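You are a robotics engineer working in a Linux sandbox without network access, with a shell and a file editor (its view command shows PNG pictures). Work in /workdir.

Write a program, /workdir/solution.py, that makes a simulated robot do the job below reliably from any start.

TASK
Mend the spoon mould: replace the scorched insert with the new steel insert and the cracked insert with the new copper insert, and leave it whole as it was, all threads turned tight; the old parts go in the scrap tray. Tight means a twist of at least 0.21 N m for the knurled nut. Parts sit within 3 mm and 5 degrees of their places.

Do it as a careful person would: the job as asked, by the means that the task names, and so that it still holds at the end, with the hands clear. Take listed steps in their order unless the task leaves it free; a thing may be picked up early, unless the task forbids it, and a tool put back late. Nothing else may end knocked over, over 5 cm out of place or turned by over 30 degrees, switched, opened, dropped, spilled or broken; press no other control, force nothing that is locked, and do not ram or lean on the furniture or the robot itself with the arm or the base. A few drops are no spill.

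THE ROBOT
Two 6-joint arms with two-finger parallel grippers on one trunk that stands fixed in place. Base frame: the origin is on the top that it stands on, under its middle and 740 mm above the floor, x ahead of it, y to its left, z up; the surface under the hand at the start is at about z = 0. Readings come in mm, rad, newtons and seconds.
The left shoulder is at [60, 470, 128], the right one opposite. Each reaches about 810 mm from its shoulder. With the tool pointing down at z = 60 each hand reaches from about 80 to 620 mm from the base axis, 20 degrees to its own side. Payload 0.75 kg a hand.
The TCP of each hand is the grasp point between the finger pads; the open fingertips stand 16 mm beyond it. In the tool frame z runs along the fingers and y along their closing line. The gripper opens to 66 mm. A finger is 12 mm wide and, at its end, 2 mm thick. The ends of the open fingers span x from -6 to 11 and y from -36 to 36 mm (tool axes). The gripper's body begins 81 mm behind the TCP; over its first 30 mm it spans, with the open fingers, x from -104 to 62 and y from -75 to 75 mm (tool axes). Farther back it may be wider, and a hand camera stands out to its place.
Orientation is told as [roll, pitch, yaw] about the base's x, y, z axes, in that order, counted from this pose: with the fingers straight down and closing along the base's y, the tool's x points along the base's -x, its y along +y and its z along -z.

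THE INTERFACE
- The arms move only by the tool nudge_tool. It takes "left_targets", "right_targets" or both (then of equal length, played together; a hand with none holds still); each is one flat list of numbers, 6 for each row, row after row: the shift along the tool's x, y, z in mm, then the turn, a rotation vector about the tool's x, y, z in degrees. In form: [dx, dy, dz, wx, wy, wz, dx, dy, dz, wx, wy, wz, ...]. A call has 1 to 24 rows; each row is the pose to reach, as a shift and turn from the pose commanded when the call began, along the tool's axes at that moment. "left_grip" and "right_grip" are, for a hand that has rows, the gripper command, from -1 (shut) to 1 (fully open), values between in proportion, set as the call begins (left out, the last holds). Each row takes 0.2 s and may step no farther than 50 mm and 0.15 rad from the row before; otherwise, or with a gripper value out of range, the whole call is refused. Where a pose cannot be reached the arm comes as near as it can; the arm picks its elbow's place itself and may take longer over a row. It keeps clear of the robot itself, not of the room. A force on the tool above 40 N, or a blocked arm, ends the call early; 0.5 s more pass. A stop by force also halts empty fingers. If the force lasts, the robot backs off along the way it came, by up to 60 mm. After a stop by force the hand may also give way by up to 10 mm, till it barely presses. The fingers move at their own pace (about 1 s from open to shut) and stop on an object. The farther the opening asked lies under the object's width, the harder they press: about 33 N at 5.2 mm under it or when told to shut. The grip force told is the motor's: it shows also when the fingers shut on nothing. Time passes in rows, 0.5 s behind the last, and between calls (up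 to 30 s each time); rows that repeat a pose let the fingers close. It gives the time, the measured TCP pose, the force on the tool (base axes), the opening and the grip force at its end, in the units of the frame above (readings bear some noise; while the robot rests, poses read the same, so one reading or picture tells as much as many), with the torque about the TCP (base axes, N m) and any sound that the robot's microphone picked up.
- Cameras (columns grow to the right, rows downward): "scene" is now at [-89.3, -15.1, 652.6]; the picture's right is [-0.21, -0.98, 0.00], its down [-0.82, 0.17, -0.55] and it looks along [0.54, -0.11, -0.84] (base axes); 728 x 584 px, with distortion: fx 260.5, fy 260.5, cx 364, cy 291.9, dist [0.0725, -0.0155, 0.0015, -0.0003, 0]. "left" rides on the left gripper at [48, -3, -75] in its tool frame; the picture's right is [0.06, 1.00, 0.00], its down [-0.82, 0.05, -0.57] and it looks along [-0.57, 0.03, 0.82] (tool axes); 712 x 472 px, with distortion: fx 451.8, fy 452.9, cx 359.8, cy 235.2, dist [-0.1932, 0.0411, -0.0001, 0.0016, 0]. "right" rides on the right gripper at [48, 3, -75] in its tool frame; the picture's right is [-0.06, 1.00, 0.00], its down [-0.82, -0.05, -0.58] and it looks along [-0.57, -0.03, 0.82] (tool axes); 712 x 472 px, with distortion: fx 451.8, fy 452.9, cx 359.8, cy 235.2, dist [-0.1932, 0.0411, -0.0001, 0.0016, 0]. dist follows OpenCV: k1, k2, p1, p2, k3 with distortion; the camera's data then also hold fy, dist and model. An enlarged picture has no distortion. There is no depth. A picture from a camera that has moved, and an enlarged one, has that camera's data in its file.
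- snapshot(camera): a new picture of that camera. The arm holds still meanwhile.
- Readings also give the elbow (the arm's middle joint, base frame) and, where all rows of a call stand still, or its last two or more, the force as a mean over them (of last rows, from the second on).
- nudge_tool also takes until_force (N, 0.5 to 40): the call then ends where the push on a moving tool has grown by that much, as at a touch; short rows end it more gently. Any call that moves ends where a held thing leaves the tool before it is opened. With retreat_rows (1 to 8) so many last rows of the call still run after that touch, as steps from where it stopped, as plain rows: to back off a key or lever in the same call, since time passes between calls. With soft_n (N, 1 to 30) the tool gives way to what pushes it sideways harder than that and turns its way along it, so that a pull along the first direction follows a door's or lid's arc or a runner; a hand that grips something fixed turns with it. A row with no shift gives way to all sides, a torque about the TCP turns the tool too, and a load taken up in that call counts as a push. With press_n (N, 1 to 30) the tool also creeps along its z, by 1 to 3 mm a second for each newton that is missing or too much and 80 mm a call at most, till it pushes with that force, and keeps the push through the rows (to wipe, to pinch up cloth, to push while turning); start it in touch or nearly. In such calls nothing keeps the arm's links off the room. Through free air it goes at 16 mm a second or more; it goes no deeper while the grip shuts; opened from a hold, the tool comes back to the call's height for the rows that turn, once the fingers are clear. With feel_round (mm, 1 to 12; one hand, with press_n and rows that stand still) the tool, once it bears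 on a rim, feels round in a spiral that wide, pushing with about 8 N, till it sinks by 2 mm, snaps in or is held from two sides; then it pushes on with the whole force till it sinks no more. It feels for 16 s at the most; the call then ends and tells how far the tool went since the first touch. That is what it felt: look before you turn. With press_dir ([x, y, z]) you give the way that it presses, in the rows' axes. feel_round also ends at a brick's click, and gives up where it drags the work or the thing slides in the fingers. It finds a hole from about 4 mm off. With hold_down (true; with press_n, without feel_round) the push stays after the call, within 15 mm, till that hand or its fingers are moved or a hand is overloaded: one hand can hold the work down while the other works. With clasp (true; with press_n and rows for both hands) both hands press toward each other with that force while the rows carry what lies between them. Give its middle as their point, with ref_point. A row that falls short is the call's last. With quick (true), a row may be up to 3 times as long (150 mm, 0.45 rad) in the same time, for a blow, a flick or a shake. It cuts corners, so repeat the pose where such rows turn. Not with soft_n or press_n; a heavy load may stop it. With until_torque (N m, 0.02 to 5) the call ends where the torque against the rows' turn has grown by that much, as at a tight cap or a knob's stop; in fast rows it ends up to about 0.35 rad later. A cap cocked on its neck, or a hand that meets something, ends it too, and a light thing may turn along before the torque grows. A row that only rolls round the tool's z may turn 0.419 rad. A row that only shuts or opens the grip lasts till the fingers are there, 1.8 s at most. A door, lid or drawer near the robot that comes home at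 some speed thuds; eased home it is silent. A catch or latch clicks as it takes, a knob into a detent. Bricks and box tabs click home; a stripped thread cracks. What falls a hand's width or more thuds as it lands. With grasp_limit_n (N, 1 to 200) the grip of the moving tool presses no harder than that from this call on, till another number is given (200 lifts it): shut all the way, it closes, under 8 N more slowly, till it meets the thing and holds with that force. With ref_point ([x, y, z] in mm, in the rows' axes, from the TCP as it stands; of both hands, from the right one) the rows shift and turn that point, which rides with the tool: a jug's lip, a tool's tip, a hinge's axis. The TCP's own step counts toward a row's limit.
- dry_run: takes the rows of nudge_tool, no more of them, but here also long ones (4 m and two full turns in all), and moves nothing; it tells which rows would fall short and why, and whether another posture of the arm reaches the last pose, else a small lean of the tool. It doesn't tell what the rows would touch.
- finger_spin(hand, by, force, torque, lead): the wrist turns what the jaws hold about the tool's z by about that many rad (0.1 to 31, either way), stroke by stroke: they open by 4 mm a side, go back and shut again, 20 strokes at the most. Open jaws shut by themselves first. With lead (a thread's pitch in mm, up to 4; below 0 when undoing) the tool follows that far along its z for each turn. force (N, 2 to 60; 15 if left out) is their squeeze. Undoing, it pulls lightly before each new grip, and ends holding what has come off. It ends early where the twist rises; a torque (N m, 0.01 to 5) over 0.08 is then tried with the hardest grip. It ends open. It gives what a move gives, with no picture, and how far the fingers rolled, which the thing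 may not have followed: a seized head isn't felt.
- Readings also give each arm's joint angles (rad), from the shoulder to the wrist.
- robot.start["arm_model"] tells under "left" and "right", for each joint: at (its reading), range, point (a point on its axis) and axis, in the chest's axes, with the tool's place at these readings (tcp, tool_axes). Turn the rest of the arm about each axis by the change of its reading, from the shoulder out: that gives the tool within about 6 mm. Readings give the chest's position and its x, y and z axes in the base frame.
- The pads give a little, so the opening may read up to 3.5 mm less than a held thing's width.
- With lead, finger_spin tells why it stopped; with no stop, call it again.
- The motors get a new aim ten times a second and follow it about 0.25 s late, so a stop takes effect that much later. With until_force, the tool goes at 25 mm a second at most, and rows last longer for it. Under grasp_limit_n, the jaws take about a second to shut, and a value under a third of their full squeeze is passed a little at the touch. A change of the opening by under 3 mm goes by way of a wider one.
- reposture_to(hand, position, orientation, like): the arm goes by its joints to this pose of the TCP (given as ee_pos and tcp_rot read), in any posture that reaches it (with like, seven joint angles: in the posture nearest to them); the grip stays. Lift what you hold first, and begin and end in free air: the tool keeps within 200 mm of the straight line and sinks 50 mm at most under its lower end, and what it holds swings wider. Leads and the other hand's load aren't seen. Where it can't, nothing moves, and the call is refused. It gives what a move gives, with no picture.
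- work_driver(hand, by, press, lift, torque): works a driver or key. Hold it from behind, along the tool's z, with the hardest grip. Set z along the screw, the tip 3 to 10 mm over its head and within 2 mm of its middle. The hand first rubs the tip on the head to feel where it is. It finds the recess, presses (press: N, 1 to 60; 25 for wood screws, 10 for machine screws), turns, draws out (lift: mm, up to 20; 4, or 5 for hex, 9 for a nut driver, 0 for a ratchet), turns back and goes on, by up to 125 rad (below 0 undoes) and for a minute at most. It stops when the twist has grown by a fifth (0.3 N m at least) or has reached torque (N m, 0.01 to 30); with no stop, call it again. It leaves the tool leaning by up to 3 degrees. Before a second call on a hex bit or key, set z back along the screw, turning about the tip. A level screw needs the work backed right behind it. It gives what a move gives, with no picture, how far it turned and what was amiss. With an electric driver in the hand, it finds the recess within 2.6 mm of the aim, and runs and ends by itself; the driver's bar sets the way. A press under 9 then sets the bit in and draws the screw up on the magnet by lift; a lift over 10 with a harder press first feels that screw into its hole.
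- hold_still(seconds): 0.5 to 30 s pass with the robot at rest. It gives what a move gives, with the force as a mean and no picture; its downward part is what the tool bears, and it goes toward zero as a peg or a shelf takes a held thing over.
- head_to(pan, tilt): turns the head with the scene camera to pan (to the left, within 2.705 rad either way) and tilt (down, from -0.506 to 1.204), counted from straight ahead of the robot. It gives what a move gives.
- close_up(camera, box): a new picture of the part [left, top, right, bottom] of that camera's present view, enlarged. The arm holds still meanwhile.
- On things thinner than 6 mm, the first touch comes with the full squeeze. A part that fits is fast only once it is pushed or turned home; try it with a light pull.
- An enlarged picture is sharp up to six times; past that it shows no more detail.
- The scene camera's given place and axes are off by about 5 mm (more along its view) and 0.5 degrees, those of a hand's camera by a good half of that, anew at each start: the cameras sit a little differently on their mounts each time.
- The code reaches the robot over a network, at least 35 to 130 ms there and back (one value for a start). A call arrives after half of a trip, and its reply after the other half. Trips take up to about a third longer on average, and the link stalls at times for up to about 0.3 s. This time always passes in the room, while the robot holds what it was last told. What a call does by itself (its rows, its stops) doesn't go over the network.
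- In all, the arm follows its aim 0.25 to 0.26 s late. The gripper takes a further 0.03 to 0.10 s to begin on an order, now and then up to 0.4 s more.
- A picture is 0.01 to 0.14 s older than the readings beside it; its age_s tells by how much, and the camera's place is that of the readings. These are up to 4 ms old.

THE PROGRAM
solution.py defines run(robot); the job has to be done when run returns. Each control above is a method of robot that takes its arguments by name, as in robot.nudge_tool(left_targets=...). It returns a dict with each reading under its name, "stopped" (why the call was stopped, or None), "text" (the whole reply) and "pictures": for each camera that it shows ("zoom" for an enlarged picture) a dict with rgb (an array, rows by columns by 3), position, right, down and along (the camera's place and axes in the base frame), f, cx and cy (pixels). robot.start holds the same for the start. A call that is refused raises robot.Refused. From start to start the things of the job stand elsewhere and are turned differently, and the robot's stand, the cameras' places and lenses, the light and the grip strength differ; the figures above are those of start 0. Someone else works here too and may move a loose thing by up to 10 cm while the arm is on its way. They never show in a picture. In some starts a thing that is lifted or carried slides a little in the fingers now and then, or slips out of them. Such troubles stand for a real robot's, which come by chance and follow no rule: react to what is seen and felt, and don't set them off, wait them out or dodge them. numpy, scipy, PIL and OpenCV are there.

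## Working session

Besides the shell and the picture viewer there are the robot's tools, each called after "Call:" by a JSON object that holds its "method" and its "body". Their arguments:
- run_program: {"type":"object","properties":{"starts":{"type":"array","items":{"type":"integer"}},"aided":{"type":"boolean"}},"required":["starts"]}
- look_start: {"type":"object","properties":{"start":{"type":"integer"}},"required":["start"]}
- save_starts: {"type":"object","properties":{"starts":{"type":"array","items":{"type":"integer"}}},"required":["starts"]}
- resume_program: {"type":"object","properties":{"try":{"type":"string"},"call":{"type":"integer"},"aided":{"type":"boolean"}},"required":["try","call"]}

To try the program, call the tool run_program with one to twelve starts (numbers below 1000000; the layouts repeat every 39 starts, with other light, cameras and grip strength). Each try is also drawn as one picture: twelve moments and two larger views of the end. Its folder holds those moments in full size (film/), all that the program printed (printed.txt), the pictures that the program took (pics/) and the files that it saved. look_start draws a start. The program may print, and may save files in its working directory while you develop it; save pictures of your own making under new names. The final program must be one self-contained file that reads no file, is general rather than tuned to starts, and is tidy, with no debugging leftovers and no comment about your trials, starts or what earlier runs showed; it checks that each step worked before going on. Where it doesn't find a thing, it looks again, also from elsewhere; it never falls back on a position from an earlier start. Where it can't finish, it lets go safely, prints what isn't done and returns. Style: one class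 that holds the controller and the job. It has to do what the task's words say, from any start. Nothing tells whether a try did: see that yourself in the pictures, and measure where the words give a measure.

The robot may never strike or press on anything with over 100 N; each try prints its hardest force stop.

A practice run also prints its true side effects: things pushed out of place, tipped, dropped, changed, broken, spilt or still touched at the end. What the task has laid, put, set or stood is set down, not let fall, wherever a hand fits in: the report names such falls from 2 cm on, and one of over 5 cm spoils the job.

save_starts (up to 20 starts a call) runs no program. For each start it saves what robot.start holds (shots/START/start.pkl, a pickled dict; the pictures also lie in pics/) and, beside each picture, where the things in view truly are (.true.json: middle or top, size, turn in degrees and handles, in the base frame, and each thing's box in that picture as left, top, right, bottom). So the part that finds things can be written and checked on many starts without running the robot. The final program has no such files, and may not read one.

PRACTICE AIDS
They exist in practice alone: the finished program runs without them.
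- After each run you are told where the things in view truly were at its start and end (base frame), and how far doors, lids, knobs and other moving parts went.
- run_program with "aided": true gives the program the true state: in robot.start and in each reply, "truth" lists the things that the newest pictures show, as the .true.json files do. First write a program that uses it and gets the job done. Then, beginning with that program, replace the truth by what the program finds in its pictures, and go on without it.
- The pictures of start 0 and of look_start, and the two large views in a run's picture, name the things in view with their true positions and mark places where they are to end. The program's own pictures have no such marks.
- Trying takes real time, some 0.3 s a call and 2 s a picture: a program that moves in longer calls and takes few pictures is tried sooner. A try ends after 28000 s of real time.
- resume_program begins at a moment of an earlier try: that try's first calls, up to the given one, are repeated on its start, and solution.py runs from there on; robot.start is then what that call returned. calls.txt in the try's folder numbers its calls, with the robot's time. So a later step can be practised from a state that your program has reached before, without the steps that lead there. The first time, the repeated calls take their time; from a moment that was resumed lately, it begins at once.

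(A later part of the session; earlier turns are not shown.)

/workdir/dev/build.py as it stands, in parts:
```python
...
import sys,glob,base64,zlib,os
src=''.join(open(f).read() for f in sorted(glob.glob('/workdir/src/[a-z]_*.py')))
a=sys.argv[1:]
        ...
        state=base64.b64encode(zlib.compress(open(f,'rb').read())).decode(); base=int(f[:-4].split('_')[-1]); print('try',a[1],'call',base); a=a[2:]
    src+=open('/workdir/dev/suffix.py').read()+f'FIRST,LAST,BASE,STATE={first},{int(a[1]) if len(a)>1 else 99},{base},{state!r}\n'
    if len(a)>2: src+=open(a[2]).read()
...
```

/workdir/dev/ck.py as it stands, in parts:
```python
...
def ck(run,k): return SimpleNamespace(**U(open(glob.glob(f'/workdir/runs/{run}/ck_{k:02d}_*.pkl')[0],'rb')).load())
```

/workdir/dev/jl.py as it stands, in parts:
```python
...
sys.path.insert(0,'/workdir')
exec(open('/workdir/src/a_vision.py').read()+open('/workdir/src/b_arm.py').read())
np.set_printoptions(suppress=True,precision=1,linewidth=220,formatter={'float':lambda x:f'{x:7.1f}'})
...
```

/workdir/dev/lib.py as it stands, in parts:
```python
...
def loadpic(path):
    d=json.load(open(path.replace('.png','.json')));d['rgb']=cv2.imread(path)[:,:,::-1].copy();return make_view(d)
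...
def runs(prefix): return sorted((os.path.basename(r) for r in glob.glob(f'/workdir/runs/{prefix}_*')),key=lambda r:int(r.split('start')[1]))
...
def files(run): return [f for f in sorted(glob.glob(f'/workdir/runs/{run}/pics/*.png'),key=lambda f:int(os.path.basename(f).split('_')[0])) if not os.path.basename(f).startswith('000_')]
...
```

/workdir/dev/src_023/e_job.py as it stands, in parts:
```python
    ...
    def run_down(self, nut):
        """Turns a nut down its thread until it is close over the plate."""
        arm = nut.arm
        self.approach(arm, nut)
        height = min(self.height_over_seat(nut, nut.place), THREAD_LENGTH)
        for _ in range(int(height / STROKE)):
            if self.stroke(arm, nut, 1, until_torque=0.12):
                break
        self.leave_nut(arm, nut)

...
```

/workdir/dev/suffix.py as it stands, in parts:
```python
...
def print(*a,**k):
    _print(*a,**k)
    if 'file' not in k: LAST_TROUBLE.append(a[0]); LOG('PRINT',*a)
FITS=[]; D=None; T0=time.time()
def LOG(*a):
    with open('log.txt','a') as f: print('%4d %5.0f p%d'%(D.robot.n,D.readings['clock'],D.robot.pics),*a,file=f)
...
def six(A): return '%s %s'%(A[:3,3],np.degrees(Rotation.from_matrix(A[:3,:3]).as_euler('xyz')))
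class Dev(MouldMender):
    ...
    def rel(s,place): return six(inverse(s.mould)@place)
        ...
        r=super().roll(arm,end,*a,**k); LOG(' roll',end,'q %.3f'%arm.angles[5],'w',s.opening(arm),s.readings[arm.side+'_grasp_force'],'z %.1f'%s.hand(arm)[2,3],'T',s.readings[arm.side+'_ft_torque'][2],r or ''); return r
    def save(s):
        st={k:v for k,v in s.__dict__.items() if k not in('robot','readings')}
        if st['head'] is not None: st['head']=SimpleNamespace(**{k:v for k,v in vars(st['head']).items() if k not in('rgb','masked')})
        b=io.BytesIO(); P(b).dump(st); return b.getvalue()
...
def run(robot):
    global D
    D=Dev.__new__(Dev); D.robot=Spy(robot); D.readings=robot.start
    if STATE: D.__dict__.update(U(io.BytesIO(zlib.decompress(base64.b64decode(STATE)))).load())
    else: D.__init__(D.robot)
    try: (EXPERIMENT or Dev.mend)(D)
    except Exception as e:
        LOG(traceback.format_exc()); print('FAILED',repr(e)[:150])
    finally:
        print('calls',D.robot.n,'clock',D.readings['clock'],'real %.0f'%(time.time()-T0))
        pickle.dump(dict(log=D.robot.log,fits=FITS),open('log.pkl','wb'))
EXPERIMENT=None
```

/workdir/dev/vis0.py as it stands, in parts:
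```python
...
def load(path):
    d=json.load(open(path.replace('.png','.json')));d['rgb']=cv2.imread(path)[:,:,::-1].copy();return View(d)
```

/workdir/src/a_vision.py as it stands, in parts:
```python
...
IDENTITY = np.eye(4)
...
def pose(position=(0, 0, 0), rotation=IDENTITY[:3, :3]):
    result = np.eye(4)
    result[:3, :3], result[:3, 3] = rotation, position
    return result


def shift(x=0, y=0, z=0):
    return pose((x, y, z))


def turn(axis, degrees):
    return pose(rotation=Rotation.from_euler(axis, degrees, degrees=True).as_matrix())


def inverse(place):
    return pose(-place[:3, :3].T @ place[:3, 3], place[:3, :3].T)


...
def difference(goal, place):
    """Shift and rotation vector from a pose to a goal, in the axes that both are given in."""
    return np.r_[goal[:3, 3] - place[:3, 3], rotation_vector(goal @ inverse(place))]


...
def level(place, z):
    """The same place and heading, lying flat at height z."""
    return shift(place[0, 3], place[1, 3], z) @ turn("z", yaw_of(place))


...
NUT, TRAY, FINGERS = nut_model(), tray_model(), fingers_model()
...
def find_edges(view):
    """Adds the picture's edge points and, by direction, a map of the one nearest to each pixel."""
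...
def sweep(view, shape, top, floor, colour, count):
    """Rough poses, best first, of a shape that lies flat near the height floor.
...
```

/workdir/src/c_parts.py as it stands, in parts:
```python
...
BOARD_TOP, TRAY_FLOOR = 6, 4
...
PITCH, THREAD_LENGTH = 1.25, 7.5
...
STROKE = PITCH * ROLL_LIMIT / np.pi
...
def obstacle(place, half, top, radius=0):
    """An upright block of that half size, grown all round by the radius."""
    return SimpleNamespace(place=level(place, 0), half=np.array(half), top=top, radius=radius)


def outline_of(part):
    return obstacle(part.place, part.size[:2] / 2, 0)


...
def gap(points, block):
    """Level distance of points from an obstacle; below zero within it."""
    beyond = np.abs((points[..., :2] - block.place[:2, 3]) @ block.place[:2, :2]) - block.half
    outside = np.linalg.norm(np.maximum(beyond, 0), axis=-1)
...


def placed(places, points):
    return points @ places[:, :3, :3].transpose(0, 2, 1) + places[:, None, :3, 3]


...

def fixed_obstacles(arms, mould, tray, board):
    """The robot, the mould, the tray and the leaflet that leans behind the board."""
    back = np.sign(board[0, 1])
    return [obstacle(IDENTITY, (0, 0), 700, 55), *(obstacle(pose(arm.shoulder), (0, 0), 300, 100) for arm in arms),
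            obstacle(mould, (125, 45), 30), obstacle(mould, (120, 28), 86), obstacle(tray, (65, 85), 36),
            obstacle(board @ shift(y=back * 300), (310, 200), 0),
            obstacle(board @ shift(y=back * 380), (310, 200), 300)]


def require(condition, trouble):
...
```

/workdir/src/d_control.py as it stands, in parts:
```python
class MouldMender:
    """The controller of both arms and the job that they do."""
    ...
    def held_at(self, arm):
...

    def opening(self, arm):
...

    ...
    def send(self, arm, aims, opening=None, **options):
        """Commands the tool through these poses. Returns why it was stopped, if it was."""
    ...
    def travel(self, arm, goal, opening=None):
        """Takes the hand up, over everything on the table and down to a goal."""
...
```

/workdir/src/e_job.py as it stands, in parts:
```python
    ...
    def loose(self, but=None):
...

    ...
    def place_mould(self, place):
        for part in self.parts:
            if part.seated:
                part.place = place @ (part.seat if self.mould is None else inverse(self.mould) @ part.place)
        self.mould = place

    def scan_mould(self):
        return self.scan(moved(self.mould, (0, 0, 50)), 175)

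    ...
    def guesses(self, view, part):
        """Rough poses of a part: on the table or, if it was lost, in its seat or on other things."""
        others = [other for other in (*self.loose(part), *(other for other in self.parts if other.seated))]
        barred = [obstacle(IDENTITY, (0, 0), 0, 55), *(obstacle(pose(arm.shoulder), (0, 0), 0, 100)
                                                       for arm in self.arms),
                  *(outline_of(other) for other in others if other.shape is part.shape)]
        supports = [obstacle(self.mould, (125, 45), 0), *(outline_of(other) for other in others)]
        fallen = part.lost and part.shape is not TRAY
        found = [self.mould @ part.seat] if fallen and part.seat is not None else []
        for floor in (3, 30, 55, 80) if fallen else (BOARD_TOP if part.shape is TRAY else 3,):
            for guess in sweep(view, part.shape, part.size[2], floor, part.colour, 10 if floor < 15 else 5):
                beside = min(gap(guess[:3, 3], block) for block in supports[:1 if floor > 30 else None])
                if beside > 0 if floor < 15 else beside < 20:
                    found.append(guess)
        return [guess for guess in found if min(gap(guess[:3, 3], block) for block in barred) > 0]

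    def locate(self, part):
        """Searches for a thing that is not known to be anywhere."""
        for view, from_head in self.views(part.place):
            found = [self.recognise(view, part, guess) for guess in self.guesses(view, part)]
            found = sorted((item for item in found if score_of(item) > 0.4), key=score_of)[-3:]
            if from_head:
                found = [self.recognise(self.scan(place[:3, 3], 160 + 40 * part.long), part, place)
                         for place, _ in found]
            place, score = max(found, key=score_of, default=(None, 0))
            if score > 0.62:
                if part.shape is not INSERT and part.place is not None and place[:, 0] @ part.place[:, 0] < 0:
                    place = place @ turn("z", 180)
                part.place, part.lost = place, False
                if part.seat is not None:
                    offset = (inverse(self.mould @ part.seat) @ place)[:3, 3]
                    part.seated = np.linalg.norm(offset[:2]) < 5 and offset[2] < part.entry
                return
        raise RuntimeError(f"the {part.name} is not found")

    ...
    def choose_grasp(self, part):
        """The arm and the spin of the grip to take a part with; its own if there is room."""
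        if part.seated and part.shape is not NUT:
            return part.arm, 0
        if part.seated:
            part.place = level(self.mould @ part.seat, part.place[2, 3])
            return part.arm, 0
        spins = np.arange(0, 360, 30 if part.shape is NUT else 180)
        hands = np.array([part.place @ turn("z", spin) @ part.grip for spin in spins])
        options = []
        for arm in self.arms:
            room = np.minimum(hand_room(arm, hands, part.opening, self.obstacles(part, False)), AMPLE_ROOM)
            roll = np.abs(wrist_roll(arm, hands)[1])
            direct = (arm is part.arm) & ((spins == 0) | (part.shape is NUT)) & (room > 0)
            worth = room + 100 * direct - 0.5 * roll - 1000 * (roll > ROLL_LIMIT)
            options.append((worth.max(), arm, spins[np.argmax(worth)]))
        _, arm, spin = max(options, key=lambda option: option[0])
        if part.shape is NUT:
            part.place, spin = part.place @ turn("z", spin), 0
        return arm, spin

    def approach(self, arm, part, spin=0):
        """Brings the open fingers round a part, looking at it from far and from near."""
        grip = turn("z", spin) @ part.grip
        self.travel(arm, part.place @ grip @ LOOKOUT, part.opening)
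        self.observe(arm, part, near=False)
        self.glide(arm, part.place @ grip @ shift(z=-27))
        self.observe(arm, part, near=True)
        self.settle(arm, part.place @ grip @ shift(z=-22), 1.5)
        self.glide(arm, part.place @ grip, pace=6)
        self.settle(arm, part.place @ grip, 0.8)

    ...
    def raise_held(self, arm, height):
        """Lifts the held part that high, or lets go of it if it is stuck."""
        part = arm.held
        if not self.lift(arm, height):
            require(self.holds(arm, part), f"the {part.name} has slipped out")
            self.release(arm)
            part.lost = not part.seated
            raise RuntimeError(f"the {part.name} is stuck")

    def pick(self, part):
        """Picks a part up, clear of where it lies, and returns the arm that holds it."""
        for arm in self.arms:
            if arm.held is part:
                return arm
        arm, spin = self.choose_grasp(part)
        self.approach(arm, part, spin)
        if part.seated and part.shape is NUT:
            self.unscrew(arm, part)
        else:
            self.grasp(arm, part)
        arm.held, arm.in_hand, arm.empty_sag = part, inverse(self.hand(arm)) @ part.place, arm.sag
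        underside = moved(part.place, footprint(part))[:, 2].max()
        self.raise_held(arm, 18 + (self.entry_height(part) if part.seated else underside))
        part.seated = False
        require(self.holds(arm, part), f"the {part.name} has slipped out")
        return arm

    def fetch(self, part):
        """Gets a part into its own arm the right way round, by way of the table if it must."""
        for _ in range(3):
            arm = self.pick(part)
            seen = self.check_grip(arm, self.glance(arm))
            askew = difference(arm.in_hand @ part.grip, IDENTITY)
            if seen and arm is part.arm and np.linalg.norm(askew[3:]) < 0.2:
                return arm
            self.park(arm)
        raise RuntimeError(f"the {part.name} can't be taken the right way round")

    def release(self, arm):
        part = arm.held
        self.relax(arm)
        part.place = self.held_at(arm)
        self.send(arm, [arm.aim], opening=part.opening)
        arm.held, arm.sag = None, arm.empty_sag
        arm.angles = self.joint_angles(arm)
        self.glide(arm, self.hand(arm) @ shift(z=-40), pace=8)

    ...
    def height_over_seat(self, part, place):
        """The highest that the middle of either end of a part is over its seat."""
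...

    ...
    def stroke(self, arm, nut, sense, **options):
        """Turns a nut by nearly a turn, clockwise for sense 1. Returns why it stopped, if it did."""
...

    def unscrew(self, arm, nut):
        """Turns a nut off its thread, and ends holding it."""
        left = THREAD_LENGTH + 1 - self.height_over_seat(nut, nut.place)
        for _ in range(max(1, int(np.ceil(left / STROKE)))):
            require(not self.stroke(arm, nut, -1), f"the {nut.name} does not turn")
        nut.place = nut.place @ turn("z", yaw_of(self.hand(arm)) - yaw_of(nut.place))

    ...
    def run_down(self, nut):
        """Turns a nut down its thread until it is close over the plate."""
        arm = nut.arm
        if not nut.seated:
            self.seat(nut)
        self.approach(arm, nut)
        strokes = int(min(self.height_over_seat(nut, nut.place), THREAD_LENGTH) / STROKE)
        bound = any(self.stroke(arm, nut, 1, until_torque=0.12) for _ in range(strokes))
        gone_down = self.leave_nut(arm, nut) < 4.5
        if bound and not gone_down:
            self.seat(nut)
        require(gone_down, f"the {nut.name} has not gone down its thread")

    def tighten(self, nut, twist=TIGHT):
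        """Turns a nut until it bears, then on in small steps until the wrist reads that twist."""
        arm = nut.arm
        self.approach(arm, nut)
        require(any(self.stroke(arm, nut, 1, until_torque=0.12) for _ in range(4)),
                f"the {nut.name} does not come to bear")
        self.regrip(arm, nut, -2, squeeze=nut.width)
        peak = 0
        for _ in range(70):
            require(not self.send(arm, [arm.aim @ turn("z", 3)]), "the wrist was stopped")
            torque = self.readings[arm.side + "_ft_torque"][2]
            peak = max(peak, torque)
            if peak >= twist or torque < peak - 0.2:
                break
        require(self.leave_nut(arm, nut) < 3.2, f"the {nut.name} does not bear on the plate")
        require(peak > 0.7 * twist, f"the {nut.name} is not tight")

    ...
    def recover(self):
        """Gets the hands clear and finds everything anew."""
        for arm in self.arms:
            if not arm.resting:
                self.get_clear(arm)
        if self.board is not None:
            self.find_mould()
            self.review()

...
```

```bash
cd /workdir; cat > dev/sub.py <<'E'
def sub(f,a,b,n=1):
    s=open(f).read(); assert s.count(a)>=1,(f,a); assert n==0 or s.count(a)==n,(f,a,s.count(a)); open(f,'w').write(s.replace(a,b))
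A,B,C,D,E=['/workdir/src/'+x for x in('a_vision.py','b_arm.py','c_parts.py','d_control.py','e_job.py')]
S='/workdir/dev/suffix.py'
E
python - <<'X'
exec(open('/workdir/dev/sub.py').read())
sub(E,'''        if part.seated and part.shape is not NUT:
            return part.arm, 0
        if part.seated:
            part.place = level(self.mould @ part.seat, part.place[2, 3])
            return part.arm, 0
''','''        if part.seated:
            return part.arm, 0
''')
sub(E,'''        grip = turn("z", spin) @ part.grip
        self.travel(''','''        if part.seated and part.shape is NUT:
            part.place = level(self.mould @ part.seat, part.place[2, 3])
        grip = turn("z", spin) @ part.grip
        self.travel(''')
sub(E,'''                part.place, part.lost = place, False
                if part.seat is not None:
                    offset = (inverse(self.mould @ part.seat) @ place)[:3, 3]
                    part.seated = np.linalg.norm(offset[:2]) < 5 and offset[2] < part.entry
                return
''','''                return self.place_part(part, place)
''')
sub(E,'''    def scan_mould(self):''','''    def place_part(self, part, place):
        part.place, part.lost = place, False
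        if part.seat is not None:
            offset = (inverse(self.mould @ part.seat) @ place)[:3, 3]
            part.seated = np.linalg.norm(offset[:2]) < 5 and offset[2] < part.entry

    def scan_mould(self):''')
sub(E,'''            part.lost = not part.seated
''','')
sub(E,'''        part.place = self.held_at(arm)
        self.send(arm, [arm.aim], opening=part.opening)''','''        self.place_part(part, self.held_at(arm))
        self.send(arm, [arm.aim], opening=part.opening)''')
sub(E,'''        others = [other for other in (*self.loose(part), *(other for other in self.parts if other.seated))]
        barred = [obstacle(IDENTITY, (0, 0), 0, 55), *(obstacle(pose(arm.shoulder), (0, 0), 0, 100)
                                                       for arm in self.arms),
                  *(outline_of(other) for other in others if other.shape is part.shape)]
        supports = [obstacle(self.mould, (125, 45), 0), *(outline_of(other) for other in others)]
        fallen = part.lost and part.shape is not TRAY
        found = [self.mould @ part.seat] if fallen and part.seat is not None else []
        for floor in (3, 30, 55, 80) if fallen else (BOARD_TOP if part.shape is TRAY else 3,):
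            for guess in sweep(view, part.shape, part.size[2], floor, part.colour, 10 if floor < 15 else 5):
                beside = min(gap(guess[:3, 3], block) for block in supports[:1 if floor > 30 else None])
                if beside > 0 if floor < 15 else beside < 20:
                    found.append(guess)
        return [guess for guess in found if min(gap(guess[:3, 3], block) for block in barred) > 0]
''','''        if part.shape is TRAY:
            return sweep(view, TRAY, part.size[2], BOARD_TOP, part.colour, 5)
        others = self.loose(part) + [other for other in self.parts if other.seated]
        supports = [obstacle(self.mould, (125, 45), 0), *map(outline_of, others)]
        barred = robot_obstacles(self.arms) + [outline_of(other) for other in others
                                               if other.shape is part.shape]
        found = [guess for guess in sweep(view, part.shape, part.size[2], 3, part.colour, 10)
                 if distance_to(guess, supports) > 0]
        if part.lost:
            found += [] if part.seat is None else [self.mould @ part.seat]
            found += [guess for floor in (30, 55, 80)
                      for guess in sweep(view, part.shape, part.size[2], floor, part.colour, 5)
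                      if distance_to(guess, supports) < 20]
        return [guess for guess in found if distance_to(guess, barred) > 0]
''')
sub(C,'''def placed(''','''def distance_to(place, blocks):
    return min(gap(place[:3, 3], block) for block in blocks)


def placed(''')
sub(C,'''def fixed_obstacles(arms, mould, tray, board):''','''def robot_obstacles(arms):
    """The head's mast and the feet of the arms."""
    return [obstacle(IDENTITY, (0, 0), 700, 55),
            *(obstacle(pose(arm.shoulder), (0, 0), 300, 100) for arm in arms)]


def fixed_obstacles(arms, mould, tray, board):''')
sub(C,'''    return [obstacle(IDENTITY, (0, 0), 700, 55), *(obstacle(pose(arm.shoulder), (0, 0), 300, 100) for arm in arms),
            obstacle(mould, (125, 45), 30), obstacle(mould, (120, 28), 86), obstacle(tray, (65, 85), 36),
            obstacle(board @ shift(y=back * 300), (310, 200), 0),''','''    return [*robot_obstacles(arms), obstacle(mould, (125, 45), 30), obstacle(mould, (120, 28), 86),
            obstacle(tray, (65, 85), 36), obstacle(board @ shift(y=back * 300), (310, 200), 0),''')
sub(E,'if self.board is not None:\n            self.find_mould()','if self.tray.place is not None:\n            self.find_mould()')
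sub(E,'''        arm = self.pick(part)
        spot = shift(0, 32''','''        arm = self.pick(part)
        if arm is not part.arm:
            arm = self.fetch(part)
        spot = shift(0, 32''')
sub(E,'''        require(any(self.stroke(arm, nut, 1, until_torque=0.12) for _ in range(4)),
                f"the {nut.name} does not come to bear")
''','''        self.screw(arm, nut, 3)
''')
sub(E,'''        strokes = int(min(self.height_over_seat(nut, nut.place), THREAD_LENGTH) / STROKE)
        bound = any(self.stroke(arm, nut, 1, until_torque=0.12) for _ in range(strokes))
''','''        height = min(self.height_over_seat(nut, nut.place), THREAD_LENGTH)
        bound = self.screw(arm, nut, int(height / STROKE))
''')
sub(E,'''    def unscrew(self''','''    def screw(self, arm, nut, strokes):
        """Turns a nut down by at most so many strokes. Returns whether it met resistance."""
        return any(self.stroke(arm, nut, 1, until_torque=0.12) for _ in range(strokes))

    def unscrew(self''')
sub(S,'''    def save(s):''','''    drops=0
    def drive(s,arm,path,free,opening=None):
        if DROP and arm.held and len(path)>9 and free and s.drops<4 and RNG.random()<DROP:
            k=RNG.integers(1,4) if RNG.random()<0.6 else RNG.integers(4,len(path)-2); s.drops+=1
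            super().drive(arm,path[:k],False); LOG('DROP',arm.held.name,s.rel(s.held_at(arm)))
            try: s.send(arm,[arm.aim],min(66,s.opening(arm)+9)); s.send(arm,[arm.aim@shift(z=-30)]); s.send(arm,[arm.aim],0)
            finally: raise RuntimeError('dropped on purpose')
        return super().drive(arm,path,free,opening)
    def recognise(s,view,part,guess):
        r=super().recognise(view,part,guess)
        if part.lost and r[1]>.35: LOG('  recognise',view.index,'%.2f'%r[1],s.rel(r[0]))
        return r
    def find_mould(s):
        n=len(FITS); m=s.mould
        try: return super().find_mould()
        finally: LOG(' find_mould',['%.2f'%f['score'] for f in FITS[n:]][:8],*(() if m is None else (six(inverse(m)@s.mould),)))
    def save(s):''')
sub(S,'''    global D
''','''    global D,RNG
    RNG=np.random.default_rng(int(robot.start['pictures']['scene']['rgb'].sum()) if robot.start.get('pictures') else 1)
''')
sub(S,'EXPERIMENT=None','EXPERIMENT=None; DROP=0')
X
echo "DROP=0.2" > dev/drop.py; python dev/build.py dev; python -m pyflakes solution.py 2>&1 | head; cat > dev/t13.py <<'E'
exec(open('/workdir/dev/ck.py').read())
exec(''.join(open(f).read() for f in sorted(glob.glob('/workdir/src/[de]_*.py'))))
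# seated-hypothesis scores from the head, in the last clean look of each run
for run in runs('023'):
    try: st=ck(run,20)
    except Exception: continue
    s=MouldMender.__new__(MouldMender); s.__dict__.update(vars(st))
    d=pickle.load(open(f'/workdir/runs/{run}/log.pkl','rb')); F=files(run)
    f=[f for f in d['fits'] if f['tries']==4000][-1]
    v=find_edges(loadpic(F[f['pic']-1])); v.pose=f['pose']; v.pose=inverse(f['motion'])@v.pose; s.place_mould(f['pieces'][0][1])
    out=[]
    for p in (*s.nuts,s.plate):
        t=time.time(); pl,sc=s.recognise(v,p,s.mould@p.seat); out.append('%s %.2f %s'%(p.name,sc,difference(pl,s.mould@p.seat)[:3]))
    print(run,'%.2f'%f['score'],*out,'%.1f'%(time.time()-t))
E
python dev/t13.py
```

```text
python3.13: No module named pyflakes
023_start0 0.79 left nut 0.85 [ 1.5 -0.1 -1.9] right nut 0.82 [ 1.6 -1.4 -2.1] sprue plate 0.79 [-0.1 -0.4  0.5] 0.2
023_start1 0.78 left nut 0.84 [-0.7 -0.2  0.7] right nut 0.84 [ 0.8 -2.  -2.4] sprue plate 0.81 [-0.4  0.2  0.5] 0.2
023_start2 0.76 left nut 0.84 [ 0.8 -0.4 -1.2] right nut 0.83 [ 0.9 -1.7 -1.8] sprue plate 0.78 [-0.4  0.   0.7] 0.2
023_start3 0.82 left nut 0.91 [ 0.6 -0.3 -0.9] right nut 0.89 [ 2.3 -1.9 -3.4] sprue plate 0.78 [-0.2  0.2  0.6] 0.2
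023_start5 0.81 left nut 0.86 [ 0.7 -0.  -0.6] right nut 0.88 [ 1.5 -1.2 -1.6] sprue plate 0.81 [-0.3 -0.2  0.6] 0.2
023_start7 0.82 left nut 0.84 [ 0.3 -0.1 -1.7] right nut 0.90 [ 1.  -1.5 -2.7] sprue plate 0.80 [-0.1 -0.   0.3] 0.2
023_start9 0.75 left nut 0.82 [ 1.7  0.5 -1.4] right nut 0.80 [ 0.6 -0.8 -0.2] sprue plate 0.81 [-1.7  0.   1.8] 0.2
023_start10 0.82 left nut 0.85 [ 0.7 -0.3 -0.8] right nut 0.83 [ 1.  -1.3 -1.4] sprue plate 0.80 [-0.  -0.   0.3] 0.2
023_start19 0.71 left nut 0.87 [ 1.9  0.1 -1.3] right nut 0.85 [ 0.7 -1.3  0. ] sprue plate 0.80 [-1.4  0.1  1.9] 0.2
```

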